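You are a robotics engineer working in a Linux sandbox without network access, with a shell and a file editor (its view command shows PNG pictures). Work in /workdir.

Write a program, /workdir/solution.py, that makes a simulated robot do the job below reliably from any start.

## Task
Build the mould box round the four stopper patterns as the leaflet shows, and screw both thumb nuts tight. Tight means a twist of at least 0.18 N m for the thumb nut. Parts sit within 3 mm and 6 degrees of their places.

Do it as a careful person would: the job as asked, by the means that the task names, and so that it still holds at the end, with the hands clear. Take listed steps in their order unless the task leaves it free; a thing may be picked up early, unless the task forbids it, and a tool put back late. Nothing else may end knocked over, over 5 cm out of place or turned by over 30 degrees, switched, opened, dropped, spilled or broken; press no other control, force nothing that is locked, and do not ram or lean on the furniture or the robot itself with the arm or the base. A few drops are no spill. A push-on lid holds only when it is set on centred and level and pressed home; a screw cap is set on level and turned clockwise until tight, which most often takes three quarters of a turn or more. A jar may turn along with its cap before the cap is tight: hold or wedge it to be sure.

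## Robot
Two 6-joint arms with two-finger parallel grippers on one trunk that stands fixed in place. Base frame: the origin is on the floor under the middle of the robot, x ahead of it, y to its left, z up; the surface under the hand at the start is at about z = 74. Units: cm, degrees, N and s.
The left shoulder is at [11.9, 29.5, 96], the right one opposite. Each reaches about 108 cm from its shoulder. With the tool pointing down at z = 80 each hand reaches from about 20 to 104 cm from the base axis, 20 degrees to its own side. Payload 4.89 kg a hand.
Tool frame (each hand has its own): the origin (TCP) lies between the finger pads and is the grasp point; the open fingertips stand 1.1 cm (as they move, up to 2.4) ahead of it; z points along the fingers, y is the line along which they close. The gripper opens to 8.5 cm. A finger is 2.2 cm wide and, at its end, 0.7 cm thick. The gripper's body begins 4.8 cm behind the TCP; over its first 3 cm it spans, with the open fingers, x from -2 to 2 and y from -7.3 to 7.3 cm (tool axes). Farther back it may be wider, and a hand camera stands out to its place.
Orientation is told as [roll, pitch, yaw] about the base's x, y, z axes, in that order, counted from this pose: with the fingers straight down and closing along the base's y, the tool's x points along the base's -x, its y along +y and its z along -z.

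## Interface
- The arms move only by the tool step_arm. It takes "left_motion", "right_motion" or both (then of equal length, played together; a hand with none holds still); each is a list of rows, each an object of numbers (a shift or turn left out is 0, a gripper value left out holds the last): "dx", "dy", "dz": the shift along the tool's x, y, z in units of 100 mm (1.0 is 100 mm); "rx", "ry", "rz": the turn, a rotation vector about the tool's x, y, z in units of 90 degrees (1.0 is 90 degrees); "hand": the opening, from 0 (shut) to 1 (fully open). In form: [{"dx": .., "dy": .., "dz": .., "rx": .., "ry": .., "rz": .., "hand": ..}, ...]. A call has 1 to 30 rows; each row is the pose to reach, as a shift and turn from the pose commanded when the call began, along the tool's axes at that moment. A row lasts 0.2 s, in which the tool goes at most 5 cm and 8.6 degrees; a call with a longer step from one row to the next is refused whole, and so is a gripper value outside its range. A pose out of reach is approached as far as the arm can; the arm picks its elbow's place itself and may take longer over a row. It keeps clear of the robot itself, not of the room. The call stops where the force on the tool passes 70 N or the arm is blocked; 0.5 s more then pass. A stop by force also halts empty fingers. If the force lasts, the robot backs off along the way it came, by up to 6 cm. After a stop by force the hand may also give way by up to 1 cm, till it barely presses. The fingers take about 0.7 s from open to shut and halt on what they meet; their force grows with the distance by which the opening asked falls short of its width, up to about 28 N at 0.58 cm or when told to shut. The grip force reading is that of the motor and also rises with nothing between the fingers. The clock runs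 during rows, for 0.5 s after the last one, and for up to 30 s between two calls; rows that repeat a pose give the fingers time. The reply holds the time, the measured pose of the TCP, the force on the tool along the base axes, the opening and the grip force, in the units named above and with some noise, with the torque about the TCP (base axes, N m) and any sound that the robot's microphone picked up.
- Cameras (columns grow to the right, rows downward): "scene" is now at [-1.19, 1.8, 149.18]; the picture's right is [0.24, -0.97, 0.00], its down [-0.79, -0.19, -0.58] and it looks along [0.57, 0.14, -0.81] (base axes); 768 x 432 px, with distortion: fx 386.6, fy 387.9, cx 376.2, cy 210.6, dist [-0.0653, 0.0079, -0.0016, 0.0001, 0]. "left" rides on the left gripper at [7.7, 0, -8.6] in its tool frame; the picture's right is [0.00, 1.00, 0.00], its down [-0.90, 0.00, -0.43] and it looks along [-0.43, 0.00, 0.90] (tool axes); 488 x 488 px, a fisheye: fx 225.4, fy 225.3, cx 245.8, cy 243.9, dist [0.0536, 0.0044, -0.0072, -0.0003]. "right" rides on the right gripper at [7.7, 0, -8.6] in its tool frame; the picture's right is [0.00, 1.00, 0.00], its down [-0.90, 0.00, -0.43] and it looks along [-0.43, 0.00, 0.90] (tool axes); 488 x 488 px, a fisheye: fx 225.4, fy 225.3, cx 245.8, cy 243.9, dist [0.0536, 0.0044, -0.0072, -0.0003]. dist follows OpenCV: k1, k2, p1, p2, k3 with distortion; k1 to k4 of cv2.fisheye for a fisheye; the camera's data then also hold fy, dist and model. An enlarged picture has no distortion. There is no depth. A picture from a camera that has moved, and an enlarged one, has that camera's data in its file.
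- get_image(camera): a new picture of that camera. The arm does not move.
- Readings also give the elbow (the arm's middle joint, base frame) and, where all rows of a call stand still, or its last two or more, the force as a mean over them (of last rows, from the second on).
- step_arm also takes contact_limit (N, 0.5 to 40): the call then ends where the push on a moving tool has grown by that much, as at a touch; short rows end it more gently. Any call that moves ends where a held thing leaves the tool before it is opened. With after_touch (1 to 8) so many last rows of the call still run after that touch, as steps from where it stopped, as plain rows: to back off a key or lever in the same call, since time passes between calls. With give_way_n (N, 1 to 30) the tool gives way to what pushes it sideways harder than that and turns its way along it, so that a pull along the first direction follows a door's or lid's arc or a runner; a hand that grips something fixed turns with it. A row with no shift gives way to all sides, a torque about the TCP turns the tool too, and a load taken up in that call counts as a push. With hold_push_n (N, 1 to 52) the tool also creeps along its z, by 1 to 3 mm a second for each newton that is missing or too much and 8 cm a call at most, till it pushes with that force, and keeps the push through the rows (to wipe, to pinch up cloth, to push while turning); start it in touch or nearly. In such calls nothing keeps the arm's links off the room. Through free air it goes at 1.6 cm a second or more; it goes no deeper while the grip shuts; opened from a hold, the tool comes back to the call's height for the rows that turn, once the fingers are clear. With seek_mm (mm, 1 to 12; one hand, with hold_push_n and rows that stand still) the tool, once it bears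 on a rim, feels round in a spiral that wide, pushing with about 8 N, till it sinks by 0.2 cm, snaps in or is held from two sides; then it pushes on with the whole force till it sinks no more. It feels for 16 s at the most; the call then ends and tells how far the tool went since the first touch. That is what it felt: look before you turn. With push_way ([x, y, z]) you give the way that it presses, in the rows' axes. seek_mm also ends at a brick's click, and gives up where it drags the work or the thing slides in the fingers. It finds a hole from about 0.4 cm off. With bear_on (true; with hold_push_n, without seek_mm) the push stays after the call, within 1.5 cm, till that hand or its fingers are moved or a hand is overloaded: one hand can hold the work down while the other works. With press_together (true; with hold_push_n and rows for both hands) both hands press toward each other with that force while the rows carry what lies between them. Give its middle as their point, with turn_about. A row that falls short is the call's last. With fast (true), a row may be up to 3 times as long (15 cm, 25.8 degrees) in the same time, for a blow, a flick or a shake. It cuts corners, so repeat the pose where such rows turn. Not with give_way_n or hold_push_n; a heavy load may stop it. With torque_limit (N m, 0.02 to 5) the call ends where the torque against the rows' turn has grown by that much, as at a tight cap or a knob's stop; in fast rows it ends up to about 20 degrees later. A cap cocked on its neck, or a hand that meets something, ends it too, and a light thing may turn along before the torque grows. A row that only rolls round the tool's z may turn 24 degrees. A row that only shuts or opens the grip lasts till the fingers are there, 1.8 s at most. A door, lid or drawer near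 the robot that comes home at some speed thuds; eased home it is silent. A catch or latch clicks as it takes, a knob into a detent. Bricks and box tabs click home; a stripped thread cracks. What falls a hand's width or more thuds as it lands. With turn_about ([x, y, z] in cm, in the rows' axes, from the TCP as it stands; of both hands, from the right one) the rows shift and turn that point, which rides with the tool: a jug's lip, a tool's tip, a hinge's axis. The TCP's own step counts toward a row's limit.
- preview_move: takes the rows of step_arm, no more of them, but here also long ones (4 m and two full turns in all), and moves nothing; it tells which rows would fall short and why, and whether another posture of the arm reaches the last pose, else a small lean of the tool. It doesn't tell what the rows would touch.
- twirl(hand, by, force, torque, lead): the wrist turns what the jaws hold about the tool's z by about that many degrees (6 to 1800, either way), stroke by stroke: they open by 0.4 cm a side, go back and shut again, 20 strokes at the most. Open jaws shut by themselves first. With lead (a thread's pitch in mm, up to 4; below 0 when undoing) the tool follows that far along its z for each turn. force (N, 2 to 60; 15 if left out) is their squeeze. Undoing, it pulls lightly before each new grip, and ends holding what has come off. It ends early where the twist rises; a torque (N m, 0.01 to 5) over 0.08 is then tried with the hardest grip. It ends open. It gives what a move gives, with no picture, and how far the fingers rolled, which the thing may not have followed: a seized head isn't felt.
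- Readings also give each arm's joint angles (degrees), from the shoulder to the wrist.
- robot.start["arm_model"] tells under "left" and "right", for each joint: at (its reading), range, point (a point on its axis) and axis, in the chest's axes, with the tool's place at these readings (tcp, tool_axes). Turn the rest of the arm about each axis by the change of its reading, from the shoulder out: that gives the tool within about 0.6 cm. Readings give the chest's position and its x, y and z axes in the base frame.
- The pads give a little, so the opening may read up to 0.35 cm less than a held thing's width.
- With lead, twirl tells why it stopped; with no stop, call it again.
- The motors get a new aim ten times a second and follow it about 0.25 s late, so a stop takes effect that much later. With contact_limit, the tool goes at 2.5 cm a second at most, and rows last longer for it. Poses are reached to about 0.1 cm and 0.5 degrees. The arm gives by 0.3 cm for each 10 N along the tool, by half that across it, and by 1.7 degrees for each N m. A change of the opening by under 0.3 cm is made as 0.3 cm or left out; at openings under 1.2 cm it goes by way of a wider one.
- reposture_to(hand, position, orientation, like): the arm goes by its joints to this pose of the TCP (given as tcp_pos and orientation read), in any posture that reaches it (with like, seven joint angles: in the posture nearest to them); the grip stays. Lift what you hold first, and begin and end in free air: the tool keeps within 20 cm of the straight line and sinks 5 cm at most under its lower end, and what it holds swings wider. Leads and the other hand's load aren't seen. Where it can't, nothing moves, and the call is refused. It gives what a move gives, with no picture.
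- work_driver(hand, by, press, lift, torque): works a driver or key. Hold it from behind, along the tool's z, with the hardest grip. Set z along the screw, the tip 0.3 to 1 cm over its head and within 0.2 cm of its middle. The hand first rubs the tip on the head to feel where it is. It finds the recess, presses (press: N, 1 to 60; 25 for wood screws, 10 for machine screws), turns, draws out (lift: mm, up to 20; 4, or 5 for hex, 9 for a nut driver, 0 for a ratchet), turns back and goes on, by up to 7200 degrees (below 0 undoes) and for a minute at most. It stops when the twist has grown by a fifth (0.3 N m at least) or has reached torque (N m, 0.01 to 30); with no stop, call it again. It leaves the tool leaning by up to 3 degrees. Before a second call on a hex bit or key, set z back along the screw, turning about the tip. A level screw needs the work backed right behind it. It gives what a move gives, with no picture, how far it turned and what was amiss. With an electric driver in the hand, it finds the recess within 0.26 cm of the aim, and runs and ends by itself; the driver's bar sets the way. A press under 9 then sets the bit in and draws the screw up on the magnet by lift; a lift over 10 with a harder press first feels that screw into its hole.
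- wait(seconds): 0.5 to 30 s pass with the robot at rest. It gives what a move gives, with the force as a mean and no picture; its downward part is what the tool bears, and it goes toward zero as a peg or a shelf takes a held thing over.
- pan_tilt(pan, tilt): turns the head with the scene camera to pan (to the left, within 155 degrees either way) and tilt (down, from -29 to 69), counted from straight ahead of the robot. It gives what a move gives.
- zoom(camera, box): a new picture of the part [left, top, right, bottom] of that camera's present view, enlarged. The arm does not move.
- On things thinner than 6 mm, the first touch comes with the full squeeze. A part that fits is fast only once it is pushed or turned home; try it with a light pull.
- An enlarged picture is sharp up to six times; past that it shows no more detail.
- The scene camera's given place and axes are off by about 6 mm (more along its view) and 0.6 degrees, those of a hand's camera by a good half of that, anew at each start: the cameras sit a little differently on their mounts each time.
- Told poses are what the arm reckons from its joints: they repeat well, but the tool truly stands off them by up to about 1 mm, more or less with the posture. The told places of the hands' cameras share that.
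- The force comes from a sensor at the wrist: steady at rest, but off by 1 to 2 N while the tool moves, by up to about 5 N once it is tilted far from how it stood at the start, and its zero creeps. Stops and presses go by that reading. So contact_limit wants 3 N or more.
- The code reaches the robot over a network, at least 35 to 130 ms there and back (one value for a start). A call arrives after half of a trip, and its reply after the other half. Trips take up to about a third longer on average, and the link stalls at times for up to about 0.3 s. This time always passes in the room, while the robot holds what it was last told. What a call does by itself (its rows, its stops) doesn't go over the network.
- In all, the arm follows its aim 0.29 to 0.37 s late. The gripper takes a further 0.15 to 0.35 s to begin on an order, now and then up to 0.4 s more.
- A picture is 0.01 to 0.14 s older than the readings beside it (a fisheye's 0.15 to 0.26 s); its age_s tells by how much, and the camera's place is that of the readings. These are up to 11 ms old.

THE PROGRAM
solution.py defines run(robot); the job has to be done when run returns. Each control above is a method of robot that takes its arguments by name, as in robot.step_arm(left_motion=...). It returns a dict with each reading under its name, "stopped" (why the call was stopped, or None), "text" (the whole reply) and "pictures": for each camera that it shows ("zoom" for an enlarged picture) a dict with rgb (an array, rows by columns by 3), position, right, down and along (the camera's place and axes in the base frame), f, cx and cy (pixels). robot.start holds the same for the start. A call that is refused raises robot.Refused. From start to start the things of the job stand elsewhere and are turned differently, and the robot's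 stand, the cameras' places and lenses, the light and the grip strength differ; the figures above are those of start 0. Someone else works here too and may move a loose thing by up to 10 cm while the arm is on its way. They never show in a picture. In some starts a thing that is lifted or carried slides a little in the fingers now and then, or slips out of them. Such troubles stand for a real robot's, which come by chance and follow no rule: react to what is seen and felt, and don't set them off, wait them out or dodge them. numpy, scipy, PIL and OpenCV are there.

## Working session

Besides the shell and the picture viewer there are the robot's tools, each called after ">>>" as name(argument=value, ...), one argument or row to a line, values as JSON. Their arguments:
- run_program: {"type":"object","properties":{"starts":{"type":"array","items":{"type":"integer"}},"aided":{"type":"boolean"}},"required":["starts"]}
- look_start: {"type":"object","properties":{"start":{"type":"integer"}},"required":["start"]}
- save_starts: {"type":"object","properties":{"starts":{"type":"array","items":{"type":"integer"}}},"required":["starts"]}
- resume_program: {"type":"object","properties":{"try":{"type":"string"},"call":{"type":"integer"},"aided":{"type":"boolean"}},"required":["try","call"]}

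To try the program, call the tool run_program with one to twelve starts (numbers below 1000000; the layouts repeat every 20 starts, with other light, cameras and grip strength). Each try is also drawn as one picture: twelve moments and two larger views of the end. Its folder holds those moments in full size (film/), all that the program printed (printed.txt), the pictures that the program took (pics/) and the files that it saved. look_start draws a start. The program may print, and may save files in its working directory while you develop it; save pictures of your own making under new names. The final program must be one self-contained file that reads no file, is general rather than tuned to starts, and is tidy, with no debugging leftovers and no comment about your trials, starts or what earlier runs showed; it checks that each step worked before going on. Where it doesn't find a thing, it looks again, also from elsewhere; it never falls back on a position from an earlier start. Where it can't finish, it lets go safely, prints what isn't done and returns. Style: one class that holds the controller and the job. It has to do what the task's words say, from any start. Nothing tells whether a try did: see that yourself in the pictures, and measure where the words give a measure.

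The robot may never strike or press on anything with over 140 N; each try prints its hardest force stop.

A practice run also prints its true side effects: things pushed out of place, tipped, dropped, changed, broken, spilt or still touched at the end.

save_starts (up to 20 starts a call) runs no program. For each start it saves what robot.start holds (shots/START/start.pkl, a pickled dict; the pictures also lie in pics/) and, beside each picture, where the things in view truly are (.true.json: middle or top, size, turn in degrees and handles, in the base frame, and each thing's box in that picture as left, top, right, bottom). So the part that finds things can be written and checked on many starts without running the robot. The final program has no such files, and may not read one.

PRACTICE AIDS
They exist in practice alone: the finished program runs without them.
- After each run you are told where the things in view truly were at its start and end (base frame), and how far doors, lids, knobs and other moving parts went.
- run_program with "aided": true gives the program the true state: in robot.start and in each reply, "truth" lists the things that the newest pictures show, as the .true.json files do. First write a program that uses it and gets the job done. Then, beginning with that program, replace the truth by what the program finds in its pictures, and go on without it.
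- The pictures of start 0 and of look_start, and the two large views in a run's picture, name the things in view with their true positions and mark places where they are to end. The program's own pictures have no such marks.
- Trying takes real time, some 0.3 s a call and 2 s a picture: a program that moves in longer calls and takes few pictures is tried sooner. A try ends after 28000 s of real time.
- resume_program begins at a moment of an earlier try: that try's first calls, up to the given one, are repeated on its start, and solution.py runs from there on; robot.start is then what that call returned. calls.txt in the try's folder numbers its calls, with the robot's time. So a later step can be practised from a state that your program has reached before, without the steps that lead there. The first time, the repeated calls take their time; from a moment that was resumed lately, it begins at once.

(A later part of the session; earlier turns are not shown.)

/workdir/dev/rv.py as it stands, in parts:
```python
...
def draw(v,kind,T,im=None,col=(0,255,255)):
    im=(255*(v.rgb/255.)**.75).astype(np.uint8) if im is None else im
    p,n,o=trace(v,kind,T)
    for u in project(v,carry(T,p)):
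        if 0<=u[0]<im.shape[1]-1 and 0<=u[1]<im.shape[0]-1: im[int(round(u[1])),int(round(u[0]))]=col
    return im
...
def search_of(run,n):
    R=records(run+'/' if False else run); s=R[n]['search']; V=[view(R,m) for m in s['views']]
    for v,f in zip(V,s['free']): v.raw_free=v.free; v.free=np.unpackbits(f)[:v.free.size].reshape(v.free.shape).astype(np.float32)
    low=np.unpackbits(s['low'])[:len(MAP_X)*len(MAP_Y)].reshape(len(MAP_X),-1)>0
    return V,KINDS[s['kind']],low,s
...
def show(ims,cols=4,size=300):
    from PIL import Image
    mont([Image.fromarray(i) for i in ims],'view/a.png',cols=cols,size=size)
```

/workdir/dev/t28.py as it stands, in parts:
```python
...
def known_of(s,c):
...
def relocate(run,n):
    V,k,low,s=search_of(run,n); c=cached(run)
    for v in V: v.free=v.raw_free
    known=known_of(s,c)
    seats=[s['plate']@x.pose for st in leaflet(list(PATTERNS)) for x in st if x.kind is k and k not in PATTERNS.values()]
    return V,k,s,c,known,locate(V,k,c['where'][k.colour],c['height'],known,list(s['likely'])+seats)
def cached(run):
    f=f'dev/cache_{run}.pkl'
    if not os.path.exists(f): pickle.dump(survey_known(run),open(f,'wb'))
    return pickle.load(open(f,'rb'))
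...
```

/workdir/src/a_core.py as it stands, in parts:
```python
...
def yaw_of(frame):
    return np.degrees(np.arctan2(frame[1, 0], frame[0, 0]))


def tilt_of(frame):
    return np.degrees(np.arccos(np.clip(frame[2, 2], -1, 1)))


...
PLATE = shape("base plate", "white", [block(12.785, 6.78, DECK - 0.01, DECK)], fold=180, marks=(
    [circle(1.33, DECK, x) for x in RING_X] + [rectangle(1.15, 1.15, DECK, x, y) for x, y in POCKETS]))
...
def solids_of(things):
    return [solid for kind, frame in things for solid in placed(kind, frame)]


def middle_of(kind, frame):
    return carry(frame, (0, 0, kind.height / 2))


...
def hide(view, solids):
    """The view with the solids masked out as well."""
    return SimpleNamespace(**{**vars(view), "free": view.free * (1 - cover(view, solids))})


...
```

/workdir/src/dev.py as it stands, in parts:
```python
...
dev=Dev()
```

```bash
cd /workdir && sed -n 420,825p src/b_job.py; cat src/dev.py dev/x_drop.py
```

```text
    def plan_drag(self, seat, part):
        """The best way to drag a wall that lies face up out onto the open table."""
        kind, best, ranges = part.kind, NO_PLAN, self.relief(part)
        if kind not in WALLS or abs(part.pose[2, 1]) < 0.7:
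            return best
        bounds = facets(self.known(part), middle_of(kind, part.pose), 40)
        for way in drag_ways(kind, part.pose, bounds, ranges, relief(self.height, [])):
            for tool, side in product(pressing_poses(kind, part.pose), SIDES):
                path = [pose(share * way) @ tool for share in np.linspace(0, 1, 8)]
                efforts = [self.effort(side, path[0]), self.effort(side, path[-1])]
                if None not in efforts:
                    room = min(arm_clearance(ranges, side, station, hand_points(2)) for station in path)
                    cost = 4 + max(efforts) + pinching(room - 0.2) + np.linalg.norm(way) / 5
                    if cost < best.cost:
                        best = SimpleNamespace(seat=seat, part=part, side=side, spot=None, room=room, cost=cost,
                                               grasp=grasp_of(2, opening=2, rough=True, way=way),
                                               pinch=inverse(part.pose) @ tool)
        return best

    def choose(self, seats, parts):
        """The plan for the next of some seats. A part that lies over the plate goes first, one that is hemmed in last."""
        def cheapest(plans):
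            return min(plans, key=lambda plan: plan.cost, default=NO_PLAN)

        plate = footprint(placed(PLATE, self.plate))
        parts = [part for part in parts if any(part.kind is seat.kind for seat in seats)]
        parts = [part for part in parts if plate[cells_of(carry(part.pose, part.kind.corners))].any()] or parts
        plans = []
        for seat in seats:
            plans.append(cheapest(self.plan(seat, part, self.relief(part)) for part in parts if part.kind is seat.kind))
            if plans[-1].room > 0.4 and plans[-1].cost < 12 * plans[-1].grasp.steps + 19:
                return dev.plan(plans[-1])  # DEV
                return plans[-1]
        plan = cheapest(plans)
        if plan.room < 0.25 or plan.cost > 12 * plan.grasp.steps + 22:
            others = [planner(next(seat for seat in seats if seat.kind is part.kind), part)
                      for part in parts for planner in (self.plan_roughly, self.plan_drag)]
            plan = cheapest(others) if cheapest(others).cost < min(plan.cost, 25) else plan
        if plan is NO_PLAN:
            raise RuntimeError(f"the fingers cannot get at the {parts[0].kind.name}")
        return dev.plan(plan)  # DEV
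        return plan

    def free_spot(self):
        """A pose for the held part on the bare table, where there is room for the hand and the next grip is easy."""
        kind, grip, ranges = self.held.kind, self.held.grip, self.relief()
        seat = next(seat for seat in self.seats if seat.kind is kind and not seat.filled)
        points, spots = self.hand_and_load(self.opening() + GAPE), []
        places = [(clearance(ranges, np.array([[x, y, TABLE]]))[0], x, y)
                  for x, y in product(range(38, 76, 3), range(-30, 31, 3)) if np.hypot(x - 6, abs(y) + 42) < 88]
        for rest, yaw in product(lays(kind, grip), range(0, 360, 30)):
            options = []
            for room, x, y in places:
                frame = on_table(kind, upright(x, y, 0, yaw) @ rest)
                tool = frame @ inverse(grip)
                if room > 3.5 and reachable(self.side, tool):
                    options.append((crowding(arm_clearance(ranges, self.side, tool, points) - 0.5) - min(room, 8) / 2
                                    + strain(self.side, tool) + gap(tool, self.tool()) / 50, frame))
            spots += [(cost + self.plan(seat, SimpleNamespace(kind=kind, pose=frame), ranges).cost, frame)
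                      for cost, frame in sorted(options, key=lambda option: option[0])[:3]]
        if not spots:
            raise RuntimeError("there is no room on the table to set the part down")
        return min(spots, key=lambda spot: spot[0])[1]

    # ------------------------------------------------------------------ handling

    def approach(self, plan):
        """Brings the open fingers just over a part, and gives the plan for gripping it as it is found."""
        def over(height):
            _, tool = gripping_pose(kind, part.pose, plan.grasp, plan.pinch)
            return drawn_back(tool, height - carry(tool, fingertips(plan.grasp.opening))[:, 2].min())

        kind, part = plan.part.kind, plan.part
        self.parts = [other for other in self.parts if other is not part]
        self.work, part.seat = part, None
        for _ in range(4):
            part.trail = middle_of(kind, part.pose)
            self.take_turn(plan.side)
            top = heights(kind, part.pose).max()
            self.travel(raised(over(top + 1), max(CLEAR_Z - top - 1, 1)), plan.grasp.opening)
            if self.measure(part):
                self.lower(over(top + 1), stride=1.0, rest=2)
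                if self.measure(part):
                    return plan
            plan = self.choose([plan.seat], [part])
        raise LookupError(f"the {kind.name} did not stay in its place")

    def lower(self, goal, **options):
        """Goes to a pose through what should be free air."""
        if self.move(goal, contact_limit=6, **options):
            self.failed_grips.append(goal)
            self.lift(2)
            raise RuntimeError(f"the {self.side} hand met something")

    def feel_ground(self, tool, width):
        """Takes the open fingers to a pose, or so far that their tips end just off the ground as they close."""
        if self.move(tool @ pose((0, 0, 0.7)), stride=0.08, contact_limit=4):
            tool = self.tool() @ pose((0, 0, tip_reach(self.opening()) - tip_reach(width) - 0.04))
        self.move(tool, stride=0.2, rest=2)

    def drag(self, plan):
        """Puts the fingertips on a wall from just over it, and drags it along the table."""
        _, tool = gripping_pose(plan.part.kind, plan.part.pose, plan.grasp, plan.pinch)
        self.failed_grips.append(tool)
        self.lower(raised(tool, 0.6), stride=0.5)
        if self.move(raised(tool, -0.8), stride=0.1, contact_limit=4):
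            self.press(6, rows=4)
            for share in (0.4, 0.4, 0.35):
                shift = self.aim[self.side][:3, :3].T @ plan.grasp.way * share
                if self.step([pose(shift * row / 24) for row in range(1, 25)], hold_push_n=6):
                    break
        self.work.trail = self.tool()[:3, 3]
        self.lift(3)

    def fetch(self, plan):
        """Picks up a part from just over it."""
        kind, grasp = plan.part.kind, plan.grasp
        frame, tool = gripping_pose(kind, plan.part.pose, grasp, plan.pinch)
        shallow = grasp.edgewise or grasp.rough
        if np.linalg.norm((self.tool() - tool)[:3, 3]) > 2.5:
            self.lower(drawn_back(tool, 1.0), stride=0.5)
        self.lower(drawn_back(tool, 0.3 * shallow), stride=0.3, rest=2)
        if shallow:
            self.feel_ground(tool, grasp.width)
        self.set_opening(max(grasp.width - 1, 0) * shallow)
        if abs(self.opening() - grasp.width) > 0.25 + 0.15 * grasp.rough:
            self.failed_grips.append(tool)
            self.release()
            raise LookupError(f"the fingers missed the {kind.name}")
        grip = inverse(plan.pinch)
        grip[[0, 2], 3] = (inverse(self.tool()) @ frame)[[0, 2], 3]
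        self.hold(grip, grasp.width, askew=tilt_of(frame) > 1 or grasp.rough)
        if self.lift(3, contact_limit=20):
            self.release()
            raise RuntimeError(f"the {kind.name} is stuck")
        dev.lifted(self)  # DEV

    def release(self):
        """Opens the fingers a little and draws them off."""
        self.held = None
        self.set_opening(self.opening() + 0.8)
        self.lift(3)

    def hand_over(self):
        """Passes a flat part that is held by its edges to the other hand, which takes it by its faces."""
        kind, giver, taker = self.held.kind, self.side, other_side(self.side)
        tool, pinch = meeting(kind, giver, taker, self.held.grip)
        self.travel(tool)
        self.check_grip()
        held, frame = self.held, self.tool() @ self.held.grip
        self.side, self.held = taker, None
        try:
            self.travel(frame @ pinch @ pose((0, 0, -9)), kind.width + GAPE + 0.4)
            self.move(frame @ pinch @ pose((0, 0, -3)), stride=1.0, rest=1, contact_limit=6)
            if not self.move(frame @ pinch, stride=0.3, rest=2, contact_limit=5):
                self.set_opening(0)
            if abs(self.opening() - kind.width) > 0.2:
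                self.move(frame @ pinch @ pose((0, 0, -9)), stride=1.0, opening=kind.width + GAPE)
                raise RuntimeError(f"the {taker} hand missed the {kind.name}")
        except RuntimeError:
            self.take_turn(giver)
            self.held = held
            raise
        self.side = giver
        self.set_opening(kind.height + GAPE)
        self.move(self.aim[giver] @ pose((0, 0, -9)), stride=1.0)
        self.take_turn(taker)
        side_up = turned(kind, (180 * (pinch[2, 2] > 0), 0, 0))
        self.hold(inverse(pinch) @ side_up, kind.width, askew=True)

    def touch_down(self):
        """Lowers the held part onto a free spot of the table. A flat part is pressed till it stands square."""
        kind, frame = self.held.kind, self.free_spot()
        self.travel(raised(frame, CLEAR_Z - TABLE) @ inverse(self.held.grip))
        self.check_grip()
        tool = frame @ inverse(self.held.grip)
        tool = raised(tool, max(TABLE - carry(tool, fingertips(self.opening()))[:, 2].min(), 0))
        if not self.move(raised(tool, 0.8), stride=1.0, contact_limit=6):
            self.move(raised(tool, -0.8), stride=0.08, contact_limit=4)
        if kind.flat and not self.held.edgewise:
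            self.press(15, rows=10)
            now = self.tool() @ self.held.grip
            frame = upright(*middle_of(kind, now)[:2], TABLE, yaw_of(now))
            self.held.grip, self.held.askew = inverse(self.tool()) @ frame, False
            self.press(2)
            self.note_grip()
        return on_table(kind, pose((self.tool() @ self.held.grip)[:3, 3], frame[:3, :3]))

    def set_down(self):
        """Leaves the held part on the table."""
        self.work.pose = self.touch_down()
        self.release()
        self.parts.append(self.work)

    def deliver(self, seat, spot):
        """Takes the held part to its seat and puts it in, from a new look each time that it does not go."""
        def goal():
            return self.plate @ spot @ inverse(self.held.grip)

        def ready():
            if not self.measure_plate(seat):
                self.find_plate_again()
                return False
            self.check_grip()
            return not (self.held.askew and seat.kind in WALLS)

        for _ in range(4):
            if self.held.askew and seat.kind in WALLS:
                self.touch_down()
            self.travel(raised(goal(), CLEAR_Z + 0.5 - TABLE - spot[2, 3]))
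            if not ready():
                continue
            self.move(raised(goal(), self.tool()[2, 3] - goal()[2, 3]))
            self.lower(raised(goal(), seat.depth + 0.8), stride=1.0, rest=3)
            if not ready():
                continue
            self.work.seat = seat
            if seat.kind in WALLS:
                done = self.slide_in(seat, spot)
            else:
                self.move(raised(goal(), seat.depth + 0.5), stride=0.15, rest=1, contact_limit=6)
                done = self.screw_on(seat, goal()) if seat.kind is NUT else self.insert(seat, goal())
            if done:
                return
            self.lift(goal()[2, 3] + seat.depth + 1.5 - self.tool()[2, 3], stride=0.3, contact_limit=20)
            self.held.askew = True
        raise RuntimeError(f"the {seat.kind.name} did not go home")

    def short_of(self, goal):
        return self.tool()[2, 3] - goal[2, 3]

    def insert(self, seat, goal):
        """Lowers the held part onto its pin or into its hole, feeling for it if need be. Tells whether it is home."""
        if not self.move(raised(goal, max(seat.depth - 0.6, 0.3)), stride=0.1, contact_limit=5):
            self.move(raised(goal, -0.6), stride=0.1, contact_limit=6)
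        dev.log("touch: left", self.short_of(goal), "of", seat.depth)  # DEV
        force = 8 if seat.kind is DOME else 12
        if self.short_of(goal) > 0.35:
            self.press(force, rows=5, seek_mm=3)
            dev.log("sought: left", self.short_of(goal))  # DEV
        self.press(force)
        dev.log("pressed: left", self.short_of(goal), "off", (inverse(goal) @ self.tool())[:3, 3])  # DEV
        if self.short_of(goal) > 0.35:
            return False
        self.release()
        return True

    def slide_in(self, seat, spot):
        """Threads the held wall into its slots and slides it down. Tells whether it is home."""
        stations = [self.plate @ spot @ frame @ inverse(self.held.grip) for frame in threading(seat.kind, seat.depth)]
        goal, path = self.plate @ spot @ inverse(self.held.grip), []
        for start, end in zip([self.aim[self.side]] + stations, stations):
            path += between(self.side, start, end, stride=0.14) + [end] * 2
        if not self.follow(path, contact_limit=8) and not self.move(raised(goal, 0.5), stride=0.3, contact_limit=8):
            self.move(raised(goal, -0.6), stride=0.1, contact_limit=8)
        dev.log("touch: left", self.short_of(goal), "of", seat.depth)  # DEV
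        if self.short_of(goal) < 0.8:
            self.press(14)
            dev.log("pressed: left", self.short_of(goal), "off", (inverse(goal) @ self.tool())[:3, 3])  # DEV
        if self.short_of(goal) > 0.35:
            return False
        self.release()
        return True

    def twirl(self, by, torque):
        """Turns the nut between the fingers by an angle. Tells whether it held firm before that."""
        while by > 45:
            reply = self.robot.twirl(hand=self.side, by=min(by, 1800), force=15, torque=torque, lead=PITCH)
            dev.step(self, reply, 0, "twirl %d %.2f" % (by, torque), self.tool())  # DEV
            if self.take(reply):
                slipped_at = re.search(r"about ([\d.]+) N m", reply["stopped"])
                return float(slipped_at[1]) >= FIRM if slipped_at else "twist" in reply["stopped"]
            by -= max(float(reply["fingers rolled"]), 200)
        return False

    def screw_on(self, seat, goal):
        """Starts the held nut on its stud and runs it down close to the bar. Tells whether it caught."""
        self.move(raised(goal, seat.depth - 0.8), stride=0.08, contact_limit=4)
        dev.log("touch: left", self.short_of(goal), "of", seat.depth)  # DEV
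        if self.short_of(goal) > seat.depth - 0.05:
            self.press(8, rows=5, seek_mm=2)
        self.step([nudge((0, 0, 0, 0, 0, angle)) for angle in range(10, 121, 10)], hold_push_n=4)
        dev.log("turned: left", self.short_of(goal))  # DEV
        if self.short_of(goal) > seat.depth - 0.1:
            return False
        self.held = None
        self.twirl(RUN_DOWN, SNUG)
        dev.log("twirled: left", self.short_of(goal))  # DEV
        self.lift(3)
        return True

    def reach_nut(self, seat):
        """Puts the open fingers of the handier arm round a nut on its stud."""
        def tool():
            return raised(self.plate @ spot @ pinch_pose(NUT, 0), 0.1)

        options = {side: self.place_option(seat, side, PLUMB) for side in SIDES}
        self.take_turn(min(SIDES, key=lambda side: options[side][0] + 1.0 * (side != self.side)))
        spot = options[self.side][1]
        if spot is None:
            raise RuntimeError("a thumb nut is out of reach")
        for _ in range(3):
            self.travel(raised(tool(), 3), NUT.width + GAPE)
            if self.measure_plate(seat):
                self.move(raised(tool(), 2), stride=0.5, rest=1)
                self.lower(tool(), stride=0.3, rest=2)
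                return
            self.find_plate_again()
        raise LookupError("the base plate did not stay in its place")

    def tighten(self, seats):
        """Tightens the nuts by turns till neither gives any more."""
        held_firm, trouble = 0, "they kept turning"
        for seat in seats[::-1] * 4:
            try:
                self.reach_nut(seat)
                held_firm = held_firm + 1 if self.twirl(1800, TIGHT) else 0
                self.lift(3)
                self.inspect(seat)  # DEV
            except (RuntimeError, LookupError) as error:
                held_firm, trouble = 0, error
            if held_firm >= 3:
                self.tight = True
                return
        raise RuntimeError(f"the thumb nuts did not come tight: {trouble}")

    def install(self, seats):
        """Takes a part for one of the seats, and puts it in if the grip allows."""
        dev.log("=====", seats[0].kind.name, seats[0].pose[:2, 3])  # DEV
        plan = self.approach(self.choose(seats, self.parts))
        if plan.grasp.way is not None:
            self.drag(plan)
            return
        self.fetch(plan)
        if plan.grasp.edgewise:
            self.hand_over()
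        if plan.spot is not None:
            self.deliver(plan.seat, plan.spot)

    def wind_up(self):
        """Sets the part in work down if it is still held, or else sees it in its seat or finds where it has got to."""
        part = self.work
        if self.held:
            self.set_down()
        elif part.seat and self.inspect(part.seat):
            part.seat.filled = True
        else:
            self.find_again(part.kind, part.trail, [part.pose])
        self.work = None

    def fill(self, seats):
        """Fills the seats of one step, starting over with a part whenever something goes wrong."""
        troubles = Counter()
        for _ in range(MOVES_PER_STEP):
            empty = [seat for seat in seats if not seat.filled]
            if not empty:
                return
            try:
                if self.work:
                    self.wind_up()
                elif any(part.kind is seat.kind for part, seat in product(self.parts, empty)):
                    self.install(empty)
                elif not self.find_again(empty[0].kind):
                    raise LookupError(f"no {empty[0].kind.name} was found")
            except (RuntimeError, LookupError) as trouble:
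                dev.log("TROUBLE", repr(trouble))  # DEV
                troubles[str(trouble)] += 1
                if troubles[str(trouble)] == REPEATS:
                    raise
        raise RuntimeError("too much went wrong in one step")

    def finish(self):
        """Lets go of what is still held, takes the hand clear and tells what is not done."""
        try:
            if self.held:
                self.touch_down()
                self.release()
            self.park()
        except (RuntimeError, LookupError, self.robot.Refused) as trouble:
            print(f"Could not clear away: {trouble}")
        missing = Counter(seat.kind.name for seat in self.seats if not seat.filled)
        if not self.seats:
            print("Not done: nothing has been built.")
        elif missing or not self.tight:
            print("Not done:", ", ".join([f"{count} x {name}" for name, count in missing.items()]
                                         + ["tightening the thumb nuts"] * (not self.tight)))
        else:
            print("The mould box is built and both thumb nuts are tight.")

    def run(self):
        try:
            self.survey()
            for seats in self.steps:
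                self.fill(seats)
                if seats[0].kind is NUT:
                    dev.log("===== tighten")  # DEV
                    self.tighten(seats)
        except (RuntimeError, LookupError, self.robot.Refused) as trouble:
            print(f"Stopped: {trouble}")
        self.finish()


def run(robot):
    dev.run(MouldBuilder, robot)  # DEV
    return  # DEV
    MouldBuilder(robot).run()


import os, pickle, time, traceback
class Dev:
    def __init__(s):
        s.f=None; s.n=0; s.calls=0; s.t0=time.time(); s.pics=[]; s.hook=None
    def fmt(s,a):
        if isinstance(a,np.ndarray): return np.array2string(a,precision=2,suppress_small=True,separator=',',max_line_width=200).replace(' ','')
        if isinstance(a,(float,np.floating)): return '%.2f'%a
        return str(a)
    def log(s,*a):
        if s.f is None: s.f=open('log.txt','w'); os.makedirs('ov',exist_ok=True); os.makedirs('raw',exist_ok=True)
        print(*[s.fmt(x) for x in a],file=s.f,flush=True)
    def step(s,b,r,n,options,aim):
        s.calls+=1; h=b.side; s.truth=r.get('truth',getattr(s,'truth',None))
        head=r['text'].split('time:')[0].strip().replace('\n',' ')
        s.log('   .',s.calls,h[0],'t%.0f'%r['time'],'n%d'%n,{k:v for k,v in options.items() if k!='push_way'} or '' if isinstance(options,dict) else options,np.array(r[h+'_tcp_pos'])+b.bias[h],np.array(r[h+'_orientation']),'e',np.array(r[h+'_tcp_pos'])+b.bias[h]-aim[:3,3],'F',np.array(r[h+'_ft_force']),'M',np.array(r[h+'_moment']),'w',r[h+'_gripper_width'],r[h+'_gripper_force'],'STOP '+str(r['stopped']).replace('the commanded pose is now the measured one','').replace('the force on the tool changed by as much as was asked','touch').split('; the commanded')[0] if r['stopped'] else '',('rolled %s'%r.get('fingers rolled')) if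 'twirl' in options else '', *[f'{k}={v}' for k,v in r.items() if 'sound' in k or 'heard' in k])
    def picture(s,b,view,picture):
        s.calls+=1; s.n+=1; view.n=s.n
        if s.f is None: s.log('start')
        cv2.imwrite('raw/%03d.jpg'%s.n,picture['rgb'][...,::-1],[cv2.IMWRITE_JPEG_QUALITY,96])
        s.pics.append(dict(n=s.n,call=s.calls,side=b.side,pic={k:v for k,v in picture.items() if k!='rgb'},tone=b.tone[b.side],opening=b.opening(),correction=b.correction[b.side]))
    def fit(s,b,tag,view,kind,before,after,quality,support):
        d=inverse(before)@after
        s.log('  fit',tag,'#%d'%view.n,kind.name,after[:3,3],'yaw',yaw_of(after),'d',d[:3,3],turn_vector(d),'q',float(quality),'sup',float(support))
        s.pics[-1].setdefault('fits',[]).append(dict(tag=tag,kind=kind.name,before=before,after=after,free=np.packbits(view.free>0)))
        s.overlay(tag,view,kind,after,quality,support)
    def overlay(s,tag,view,kind,after,quality,support):
        im=(255*(view.rgb/255.)**.75*(.6+.4*view.free[...,None])).astype(np.uint8)
        for u in project(view,carry(after,trace(view,kind,after)[0])):
            if 0<=u[0]<487 and 0<=u[1]<487: im[int(round(u[1])),int(round(u[0]))]=(0,255,255)
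        cv2.putText(im,'%d %s %s q%.2f s%.2f'%(view.n,tag,kind.name,quality,support),(4,16),0,.5,(255,255,0))
        cv2.imwrite('ov/%03d_%s.jpg'%(view.n,tag),im[...,::-1],[cv2.IMWRITE_JPEG_QUALITY,93])
    def survey(s,b):
        s.log('survey plate',b.plate[:2,3],yaw_of(b.plate),' '.join('%s%.2f(%.0f,%.0f)'%(p.kind.name[:3],getattr(p,'quality',0),*p.pose[:2,3]) for p in b.parts))
        im=cv2.applyColorMap(np.clip(b.height*8+(b.height>0)*30,0,255).astype(np.uint8),cv2.COLORMAP_TURBO); im[footprint(solids_of(b.known()))]=255
        cv2.imwrite('ov/%03d_map.png'%s.n,im[::-1,::-1])
    def located(s,b,views,kind,finds,likely,least):
        frame=finds[0].pose if finds and finds[0].score>least else None
        s.log('located',kind.name,[v.n for v in views],*(['none'] if frame is None else [middle_of(kind,frame),'tilt',tilt_of(frame),'yaw',yaw_of(frame)]),'scores',*[float(f.score) for f in finds[:3]])
        s.pics[-1]['search']=dict(kind=kind.name,views=[v.n for v in views],free=[np.packbits(v.free>0) for v in views],frame=frame,low=np.packbits(b.cells[kind.colour]),likely=likely,plate=b.plate,built=solids_of(b.built()),loose=solids_of(b.loose()))
        if finds and len(views)<5:
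            for v in views: s.overlay('loc',v,kind,finds[0].pose,0,finds[0].score)
    def plan(s,p):
        g=p.grasp; k=p.part.kind
        s.log("plan",k.name,p.side,middle_of(k,p.part.pose),"pitch",g.pitch,"slant",g.slant,"edge",g.edgewise,"steps",g.steps,"room",p.room,"cost",p.cost,"direct",p.spot is not None,*(["DRAG",g.way] if g.way is not None else ["ROUGH w",g.width,"open",g.opening,"shift",g.shift,"base",g.cost,"z",(p.part.pose@p.pinch)[:3,2],"y",(p.part.pose@p.pinch)[:3,1]] if g.rough else []))
        return p
    def lifted(s,b):
        if s.hook: s.hook(b)
    def run(s,cls,robot):
        b=cls(robot)
        try: (experiment(b) if 'experiment' in globals() else b.run())
        except Exception as e:
            s.log(traceback.format_exc()); print('EXC',repr(e))
        s.log('END filled',sum(x.filled for x in b.seats),'calls',s.calls,'real',time.time()-s.t0,'sim',b.now['time'])
        pickle.dump(s.pics,open('views.pkl','wb'))
dev=Dev()


import random
DROP_P={'locating dome':.35,'corner post':.35,'long wall':.6,'short wall':.6,'clamp bar':.8,'thumb nut':.6,'funnel':.9}
DROP_SEED=1
REPEATS=3
def experiment(b):
    rng=random.Random(int(1000*b.now['left_tcp_pos'][0]+b.now['right_tcp_pos'][1]*77)+DROP_SEED)
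    st=SimpleNamespace(pending=None,last=-1)
    def hook(b):
        n=sum(x.filled for x in b.seats)
        if n!=st.last and tilt_of(b.work.pose)<5 and rng.random()<DROP_P.get(b.held.kind.name,.35): st.pending=rng.randint(0,17)
        st.last=n
    dev.hook=hook; orig=b.step
    def step(shifts,opening=None,**options):
        if st.pending is None or not b.held:
            st.pending=None; return orig(shifts,opening,**options)
        if st.pending>=len(shifts): st.pending=len(shifts)-1
        k=st.pending; st.pending=None
        shifts=(shifts+[shifts[-1]]*2)[:min(k+2,30)]
        rows=[dict(zip(("dx","dy","dz","rx","ry","rz"),(step_of(s)/ROW_UNITS).tolist())) for s in shifts]
        rows[k]['hand']=(b.opening()+1.0)/8.5
        reply=dict(b.robot.step_arm(**{f"{b.side}_motion":rows})); reply['stopped']='left the tool (dev)'
        dev.log('DROP',b.held.kind.name,'row',k,b.tool()[:3,3],np.array(reply[b.side+'_tcp_pos']))
        dev.step(b,reply,len(rows),options,b.aim[b.side]@shifts[-1])
        return b.take(reply)
    b.step=step
    b.survey()
    for seats in b.steps:
        try:
            b.fill(seats)
            if seats[0].kind is NUT: dev.log("===== tighten"); b.tighten(seats)
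        except (RuntimeError,LookupError) as e:
            dev.log('TROUBLE GIVEUP',repr(e)); print('gave up',e)
            if b.held:
                try: b.set_down()
                except Exception: b.held=None; b.set_opening(8)
            b.work=None
    b.finish()
```

```bash
cd /workdir && cat dev/t28.py dev/t30.py dev/t31.py dev/drops.py dev/sum.sh dev/ed.py; ls runs | tail -30 | tr '\n' ' '
```

```text
from rv import *
import re
def survey_known(run):
    R,V,plate=survey_of(run)
    rack,walls=find_rack(V,placed(PLATE,plate))
    wanted=Counter({k.name:1 for k in LOOSE_KINDS}); wanted.update({NUT.name:1,POST.name:3,DOME.name:3})
    parts=walls+find_parts(V,wanted,placed(PLATE,plate)+solids_of(rack))
    known=[s for p in parts for s in placed(p.kind,p.pose)]+placed(STUDS,plate)+placed(PLATE,plate)+solids_of(rack)
    return dict(plate=plate,rack=solids_of(rack),parts=[(p.kind.name,p.pose) for p in parts],height=(h:=carve(V,known)),where=search_cells(V,known,h))
def known_of(s,c):
    out=[]; S=s['built']+s['loose']; i=0; allk=[k for k in KINDS.values() if k is not PLATE]+[STUDS]
    while i<len(S):
        for k in allk:
            n=len(k.solids)
            if [len(x) for x in S[i:i+n]]!=[len(x) for x in k.solids]: continue
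            A=k.corners; B=np.vstack(S[i:i+n]); R_,e_=Rotation.align_vectors(B-B.mean(0),A-A.mean(0))
            if e_<.3: out.append((k,pose(B.mean(0)-R_.apply(A.mean(0)),R_.as_matrix()))); i+=n; break
        else: raise Exception('unknown solid')
    A=RACK.corners; B=c['rack'][0]; R_,e_=Rotation.align_vectors(B-B.mean(0),A-A.mean(0))
    return out+[(PLATE,s['plate']),(RACK,pose(B.mean(0)-R_.apply(A.mean(0)),R_.as_matrix()))]
def relocate(run,n):
    V,k,low,s=search_of(run,n); c=cached(run)
    for v in V: v.free=v.raw_free
    known=known_of(s,c)
    seats=[s['plate']@x.pose for st in leaflet(list(PATTERNS)) for x in st if x.kind is k and k not in PATTERNS.values()]
    return V,k,s,c,known,locate(V,k,c['where'][k.colour],c['height'],known,list(s['likely'])+seats)
def cached(run):
    f=f'dev/cache_{run}.pkl'
    if not os.path.exists(f): pickle.dump(survey_known(run),open(f,'wb'))
    return pickle.load(open(f,'rb'))
if __name__=='__main__':
    ims=[]
    for run in sys.argv[1:]:
        t=time.time(); c=cached(run); print(run,round(time.time()-t,1))
        im=np.zeros(c['height'].shape+(3,),np.uint8)+(c['height']>0)[...,None].astype(np.uint8)*50
        for k,col in dict(white=(200,200,200),black=(255,0,255),red=(255,0,0),green=(0,255,0),blue=(0,0,255),yellow=(255,255,0),orange=(255,128,0)).items(): im[c['strange'][k]]=col
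        im[footprint([s for n,T in c['parts'] for s in placed(KINDS[n],T)]+placed(PLATE,c['plate'])+c['rack'])]=(0,140,140)
        ims.append(np.ascontiguousarray(im[::-1,::-1]))
    show(ims,3,480)
from t28 import *
ims=[]
for a in sys.argv[1:]:
    run,n,*p=a.split(':'); run='013_start'+run if '_' not in run else run; n=int(n)
    a_core.dev.verbose=bool(os.environ.get('V')); V,k,s,c,known,F=relocate(run,n)
    print(a,[(round(f.score,2),middle_of(k,f.pose)) for f in F[:2]])
    p=eval(p[0]) if p else middle_of(k,F[0].pose)
    for v in nearest_views(V,p):
        im=(255*(v.rgb/255.)**.75*(.6+.4*v.free[...,None])).astype(np.uint8)
        if F: draw(v,k,F[0].pose,im)
        r=max(5,k.size+3); cc=crop(v,p,r,im); m=crop(v,p,r,colour_score(v,k.colour)*v.free)>.5
        cc[(m^ndimage.binary_erosion(m))]=(255,0,255); ims.append(cc)
show(ims,4,260)
"""plan offline on recorded searches"""
from t28 import *
import types
src=open('src/a_core.py').read()+open('src/b_job.py').read()+open('src/dev.py').read()
M=types.ModuleType('m'); exec(compile(src,'all','exec'),M.__dict__)
class Out:
    def write(s,t): sys.stdout.write(t if not t.startswith('   rest') else '')
    def flush(s): pass
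M.dev.log=lambda *a: a[0]!='   rest' and print(*[M.dev.fmt(x) for x in a])
MK={k.name:k for k in M.LOOSE_KINDS+[M.PLATE,M.STUDS,M.RACK,*M.WALLS]}
def builder(c,plate,known,side='left'):
    b=M.MouldBuilder.__new__(M.MouldBuilder); b.side=side; b.plate=plate; b.height=c['height']; b.failed_grips=[]; b.held=None
    b.rack=[(M.RACK,T) for k,T in known if k.name=='rack']; b.parts=[]
    order=[None]*4; 
    for k,T in known:
        L=inverse(plate)@T
        if 'pattern' in k.name and abs(L[1,3])<.1 and abs(L[2,3]-1.8)<.1: order[int(np.argmin(np.abs(np.array(RING_X)-L[0,3])))]=k.colour
    rest=[x for x in PATTERNS if x not in order]; order=[o or rest.pop(0) for o in order]
    b.steps=M.leaflet(order); b.seats=sum(b.steps,[])
    for k,T in known:
        if k.name in('rack','studs','base plate'): continue
        h=[s for s in b.seats if s.kind.name==k.name and is_home(k,plate@s.pose,T)]
        if h: h[0].filled=True
        else: b.parts.append(SimpleNamespace(kind=MK[k.name],pose=T))
    return b
if __name__=='__main__':
    ims=[]
    for a in sys.argv[1:]:
        run,n=a.split(':'); run='013_start'+run if '_' not in run else run; n=int(n)
        f=f'/tmp/reloc_{run}_{n}.pkl'
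        if not os.path.exists(f):
            V,k,s,c,known,F=relocate(run,n); pickle.dump(F,open(f,'wb'))
        V,k,low,s=search_of(run,n); c=cached(run); known=known_of(s,c); F=pickle.load(open(f,'rb'))
        b=builder(c,s['plate'],known); part=SimpleNamespace(kind=MK[k.name],pose=F[0].pose); b.parts.append(part)
        seats=[x for x in b.seats if x.kind is part.kind and not x.filled]
        print('##',a,k.name,round(F[0].score,2),'tilt',round(tilt_of(part.pose)),end=' '); t=time.time()
        try: p=b.choose(seats,[part])
        except RuntimeError as e: print(e); p=None
        print('   %.1fs'%(time.time()-t))
        for v in (V[0],V[2]):
            im=(255*(v.rgb/255.)**.75).astype(np.uint8); im=np.ascontiguousarray(im); draw(v,k,part.pose,im)
            if p:
                _,T=M.gripping_pose(part.kind,part.pose,p.grasp,p.pinch)
                for T2,col in [(T,(255,0,255))]+([(pose(p.grasp.way)@T,(0,255,0))] if p.grasp.way is not None else []):
                    for sol in M.finger_solids(p.grasp.opening)[0::3]:
                        u=project(v,carry(T2,sol)); cv2.polylines(im,[u[4:].astype(np.int32)],True,col,2); cv2.polylines(im,[cv2.convexHull(u.astype(np.int32))],True,col,1)
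            ims.append(crop(v,middle_of(k,part.pose),k.size+5+6*bool(p and p.grasp.way is not None),im))
    show(ims,6,250)
import sys,re,glob
runs=sorted([r for a in sys.argv[1:] if not a.startswith('-') for r in glob.glob(f'runs/{a}')],key=lambda r:(r[:8],int(r.split('start')[1])))
kinds=[a[1:] for a in sys.argv[1:] if a.startswith('-')]
short=lambda s:re.sub(r'(\.\d)\d',r'\1',s)
for r in runs:
    L=open(r+'/log.txt').read().split('\n'); out=[]; cur=None; kind=''; call=0; lastplan=None
    for l in L:
        if l.startswith('   . '): call=int(l.split()[1])
        if l.startswith('====='): kind=l[6:].split(' [')[0]
        if l.startswith('DROP') or (l.startswith('TROUBLE') and cur is None and 'GIVEUP' not in l):
            cur=[kind,f'c{call}']; out.append(cur)
            if l.startswith('DROP'): cur.append('DROP'); skip=True; continue
            skip=False
        if cur is None: continue
        if l.startswith('TROUBLE'):
            if skip: skip=False; continue
            m=re.search(r"Error\(.(.*).\)",l)[1]
            cur.append('GIVEUP' if 'GIVEUP' in l else f'!{call}:'+re.sub(r'the (\w+ )?(pattern|dome|post|wall|bar|nut|funnel)|the ','',m).strip()[:22])
            if 'GIVEUP' in l: cur=None
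        elif l.startswith('located'):
            m=re.search(r'\[(\d+),.*?(\d+)\] (none|(\S+) tilt (\S+) yaw (\S+))',l)
            cur.append(f'#{m[2]}'+('none' if m[3]=='none' else short(m[4])+f't{float(m[5]):.0f}'))
        elif l.startswith('plan'):
            m=re.search(r'(left|right) (\S+) pitch (\S+) slant (\S+) edge (\S+) steps (\S+) room (\S+) cost (\S+) direct (\S+)',l)
            p=f'P({m[1][0]} p{float(m[3]):.0f} s{m[4]}{" edge" if m[5]=="True" else ""} r{float(m[7]):.1f}{" D" if m[9]=="True" else ""})'
            if p!=cur[-1]: cur.append(p)
        elif l.startswith('SLIDE'): cur.append('SLIDE')
        elif 'fit seated' in l and float(l.split()[-1])>.6: cur.append('OK'); cur=None
    print('##',r[5:])
    for c in out:
        if not kinds or any(k in c[0] for k in kinds): print('  ',' '.join(c)[:int(__import__('os').environ.get('W',420))])
#!/bin/bash
# per-seat summary, only seats with something of note
for r in /workdir/runs/$1*; do echo "## $(basename $r) $(grep END $r/log.txt | cut -c1-60)"; python - $r/log.txt "$2" <<'P'
import sys,re
t=open(sys.argv[1]).read(); full=sys.argv[2]=='all'
for sec in t.split('===== ')[1:]:
    L=sec.split('\n'); out=[]
    for l in L[1:]:
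        if l.startswith('touch'): out.append('t'+l.split()[2])
        elif l.startswith('sought'): out.append('SEEK'+l.split()[2])
        elif l.startswith('pressed'): out.append('p'+l.split()[2])
        elif l.startswith(('turned','twirled')): out.append(l[:2]+l.split()[2])
        elif l.startswith('SLIDE'): out.append('SLIDE'+l[6:])
        elif l.startswith('TROUBLE'): out.append('TROUBLE '+re.sub(r'.*Error\(','',l[8:])[-48:])
        elif l.startswith('located'): w=l.split(']',1)[1]; out.append('LOC'+w)
        elif l.startswith('plate again'): out.append('PLATE'+l[11:])
        elif l.startswith('plan'):
            m=re.search(r'(left|right) (\S+) pitch (\S+) slant (\S+) edge (\S+) steps (\S+) room (\S+) cost (\S+) direct (\S+)',l)
            if m[4]!='0' or m[9]=='False' or float(m[7])<.5: out.append(f'PLAN({m[1][0]} {m[2]} p{float(m[3]):.0f} s{m[4]} {"edge " if m[5]=="True" else ""}room{m[7]} {m[9][0]})')
        elif 'fit seated' in l:
            m=re.search(r' d (\S+) .* sup (\S+)',l)
            if full or float(m[2])<.7 or max(abs(float(x)) for x in m[1][1:-1].split(','))>.2: out.append(f'SEAT{m[1]}{m[2]}')
        elif 'twirl ' in l and L[0].startswith('tighten'): m=re.search(r'twirl (\S+) (\S+) \S+,(\S+)\].*?(STOP .*)? ?rolled (\S+)',l); out.append(f'[{m[1]} {m[2]} z{m[3]} r{m[5]} {(m[4] or "")[5:]}]'.replace('the twist at the wrist rose to the torque asked for','TQ'))
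        elif 'heard' in l: out.append(l[l.index('heard'):])
        elif 'Error' in l and not l.startswith(' '): out.append('EXC '+l)
    s=' '.join(out)
    if full or re.search('[A-Z]{3}|heard|tu',s): print(' ',L[0][:9],s)
P
done
class Ed:
    def __init__(s,p): s.p=p; s.s=open(p).read()
    def rep(s,a,b,n=1):
        assert s.s.count(a)==n,(a,s.s.count(a)); s.s=s.s.replace(a,b); return s
    def between(s,a,b,new):
        i=s.s.index(a); j=s.s.index(b,i); s.s=s.s[:i]+new+s.s[j:]; return s
    def save(s): open(s.p,'w').write(s.s)
007_start36 009_start0 010_start2 010_start3 010_start4 010_start6 011_start11 011_start3 011_start7 011_start8 012_start0 012_start10 012_start15 012_start17 012_start2 012_start4 012_start5 012_start9 013_start1 013_start11 013_start12 013_start13 013_start14 013_start16 013_start18 013_start19 013_start3 013_start6 013_start7 013_start8 
```

```bash
cd /workdir && W=600 python dev/drops.py '013_start3' -wall; python dev/t30.py 3:188 7:173; grep -n "located" runs/013_start3/log.txt | tail -8 | cut -c1-200
```

```text
## 013_start3
   long wall c493 DROP #184[60.1,27.6,74.3]t93 #188[60.1,27.6,74.2]t90 P(l p-0 s0 r1.1 D) OK
   long wall c565 DROP #209[91.9,-50.0,74.2]t90 #213none #237none P(l p0 s0 edge r-0.1 D) P(l p-0 s0 r3.2 D) P(l p0 s0 r3.2 D) P(l p-0 s0 r3.2 D) !712:did not go home P(l p0 s0 edge r-0.1 D) P(l p-0 s0 r5.7 D) P(l p-0 s0 r4.9 D) P(l p-0 s0 r5.3 D) P(l p0 s0 r4.5 D) P(l p0 s0 r3.5 D) !729:did not stay in its pl #275[46.7,1.3,77.0]t0 #279[46.7,1.3,77.]t0 P(l p0 s0 edge r-0.1 D) P(l p0 s0 r3.5 D) OK
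   long wall c774 !774:left hand met somethin #292[60.1,27.6,74.3]t90 #296[60.1,27.5,74.5]t95 P(l p0 s0 edge r-0.1 D) !797:left hand met somethin #302[60.1,27.6,74.3]t90 #306[60.1,27.6,74.3]t90 P(l p0 s0 edge r-0.1 D) !818:left hand met somethin GIVEUP
3:188 [(np.float64(0.94), array([63.24, 41.33, 77.48])), (0.82, array([60.16, 27.62, 74.26]))]
7:173 [(0.91, array([55.52, 18.94, 75.93])), (0.63, array([66.  , 25.27, 81.7 ]))]
1544:located funnel [488, 489, 490, 491] [45.77,11.75,75.46] tilt 62.62 yaw -124.25
1553:located funnel [492, 493, 494, 495] [45.7,11.67,75.47] tilt 62.28 yaw -123.63
1593:located funnel [506, 507, 508, 509] none
1626:located funnel [510, 511, 512, 513, 514, 515, 516, 517, 518, 519, 520, 521, 522, 523, 524, 525, 526, 527, 528, 529, 530, 531, 532, 533] none
1658:located funnel [534, 535, 536, 537, 538, 539, 540, 541, 542, 543, 544, 545, 546, 547, 548, 549, 550, 551, 552, 553, 554, 555, 556, 557] none
1691:located funnel [558, 559, 560, 561, 562, 563, 564, 565, 566, 567, 568, 569, 570, 571, 572, 573, 574, 575, 576, 577, 578, 579, 580, 581] [61.28,-47.82,76.12] tilt 179.85 yaw -0.06
1701:located funnel [582, 583, 584, 585] none
1734:located funnel [586, 587, 588, 589, 590, 591, 592, 593, 594, 595, 596, 597, 598, 599, 600, 601, 602, 603, 604, 605, 606, 607, 608, 609] none
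```

View /workdir/view/a.png

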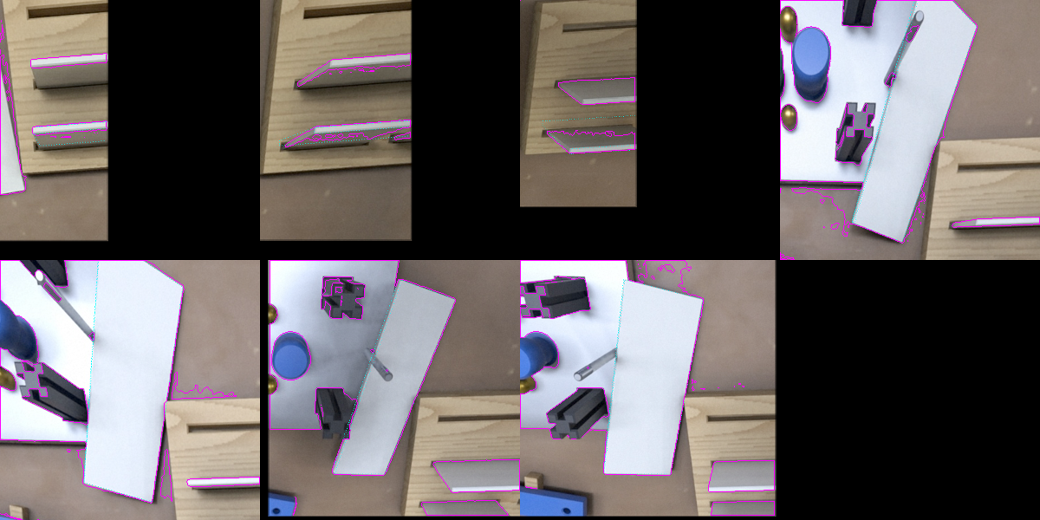

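```bash
cd /workdir && cat > dev/t32.py <<'E'
from t28 import *
V,k,low,s=search_of('013_start3',188); c=cached('013_start3')
for kk,T in known_of(s,c):
    if 'wall' in kk.name or kk.name=='rack': print(kk.name,middle_of(kk,T),yaw_of(T))
a_core.dev.verbose=True
V,k,s,c,known,F=relocate('013_start3',188)
for f in F[:3]: print(f.score,middle_of(k,f.pose),yaw_of(f.pose),tilt_of(f.pose))
alike = solids_of([(other, frame) for other, frame in known if other.colour == k.colour and other is not PLATE])
ims=[]
for v in V:
    v=hide(v,alike); im=(255*(v.rgb/255.)**.75*(.4+.6*v.free[...,None])).astype(np.uint8); draw(v,k,F[0].pose,im); ims.append(im)
show(ims,4,400)
E
python dev/t32.py | tail -32
```

```text
   rest long wall [55.19 10.62 78.82] tilt 0.0 yaw 90.13 q 0.0 sup 0.0 score 0.0
   rest long wall [62.91 41.3  77.78] tilt 7.05 yaw 93.62 q 0.0 sup 0.8 score 0.8
   rest long wall [63.63 32.82 78.51] tilt 5.96 yaw 93.68 q -0.16 sup 0.4 score 0.4
   rest long wall [60.17 27.62 74.27] tilt 90.54 yaw 8.68 q 0.57 sup 0.78 score 0.78
   rest long wall [60.14 27.62 74.88] tilt 77.48 yaw 8.29 q 0.49 sup 0.48 score 0.48
   rest long wall [60.14 25.96 80.27] tilt 32.1 yaw -173.02 q -0.29 sup 0.31 score 0.31
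   rest long wall [59.78 29.75 77.08] tilt 3.5 yaw 8.41 q -0.5 sup 0.13 score 0.13
   rest long wall [60.17 27.62 74.27] tilt 89.49 yaw 8.68 q 0.57 sup 0.78 score 0.78
   rest long wall [60.17 27.62 74.27] tilt 89.46 yaw 8.68 q 0.57 sup 0.78 score 0.78
   rest long wall [60.17 27.62 74.27] tilt 89.46 yaw 8.68 q 0.57 sup 0.78 score 0.78
   rest long wall [60.17 27.62 74.27] tilt 90.55 yaw -171.32 q 0.57 sup 0.78 score 0.78
   rest long wall [60.17 27.62 74.27] tilt 89.46 yaw 8.68 q 0.57 sup 0.78 score 0.78
   rest long wall [60.17 27.62 74.27] tilt 89.46 yaw 8.68 q 0.57 sup 0.78 score 0.78
   rest long wall [60.17 27.62 74.27] tilt 90.55 yaw -171.32 q 0.57 sup 0.78 score 0.78
   rest long wall [60.17 27.62 74.27] tilt 90.57 yaw -171.32 q 0.57 sup 0.78 score 0.78
   rest long wall [59.81 19.99 77.56] tilt 74.4 yaw 174.0 q -0.32 sup 0.2 score 0.2
   rest long wall [52.74 32.24 82.34] tilt 116.4 yaw -99.94 q -0.31 sup 0.22 score 0.22
   rest long wall [60.17 27.62 74.27] tilt 90.57 yaw -171.32 q 0.57 sup 0.78 score 0.78
   rest long wall [59.82 19.96 77.58] tilt 73.67 yaw 173.77 q -0.32 sup 0.2 score 0.2
   rest long wall [60.17 27.62 74.27] tilt 90.57 yaw -171.32 q 0.57 sup 0.78 score 0.78
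   rest long wall [60.17 27.62 74.27] tilt 90.55 yaw -171.32 q 0.57 sup 0.78 score 0.78
   rest long wall [60.43 19.29 83.22] tilt 97.07 yaw 174.12 q -0.17 sup 0.49 score 0.49
   rest long wall [60.17 27.62 74.27] tilt 90.55 yaw -171.32 q 0.57 sup 0.78 score 0.78
   rest long wall [62.91 41.3  77.78] tilt 7.02 yaw 93.62 q 0.0 sup 0.82 score 0.82
   rest long wall [63.24 41.33 77.48] tilt 0.0 yaw 93.46 q 0.0 sup 0.89 score 0.94
   rest long wall [60.17 27.62 74.27] tilt 90.58 yaw -171.32 q 0.57 sup 0.79 score 0.79
   rest long wall [60.16 27.62 74.26] tilt 90.0 yaw -171.33 q 0.57 sup 0.77 score 0.82
   rest long wall [58.87 19.44 82.18] tilt 99.33 yaw 174.08 q -0.24 sup 0.57 score 0.57
   rest long wall [58.74 19.21 83.75] tilt 90.0 yaw -179.71 q 0.14 sup 0.5 score 0.55
0.9417954815695601 [63.24 41.33 77.48] 93.45876095025822 0.0
0.8198056801195815 [60.16 27.62 74.26] -171.32988649127358 90.00000005593763
0.5743801652892562 [58.87 19.44 82.18] 174.0839935272179 99.33337222448277
```

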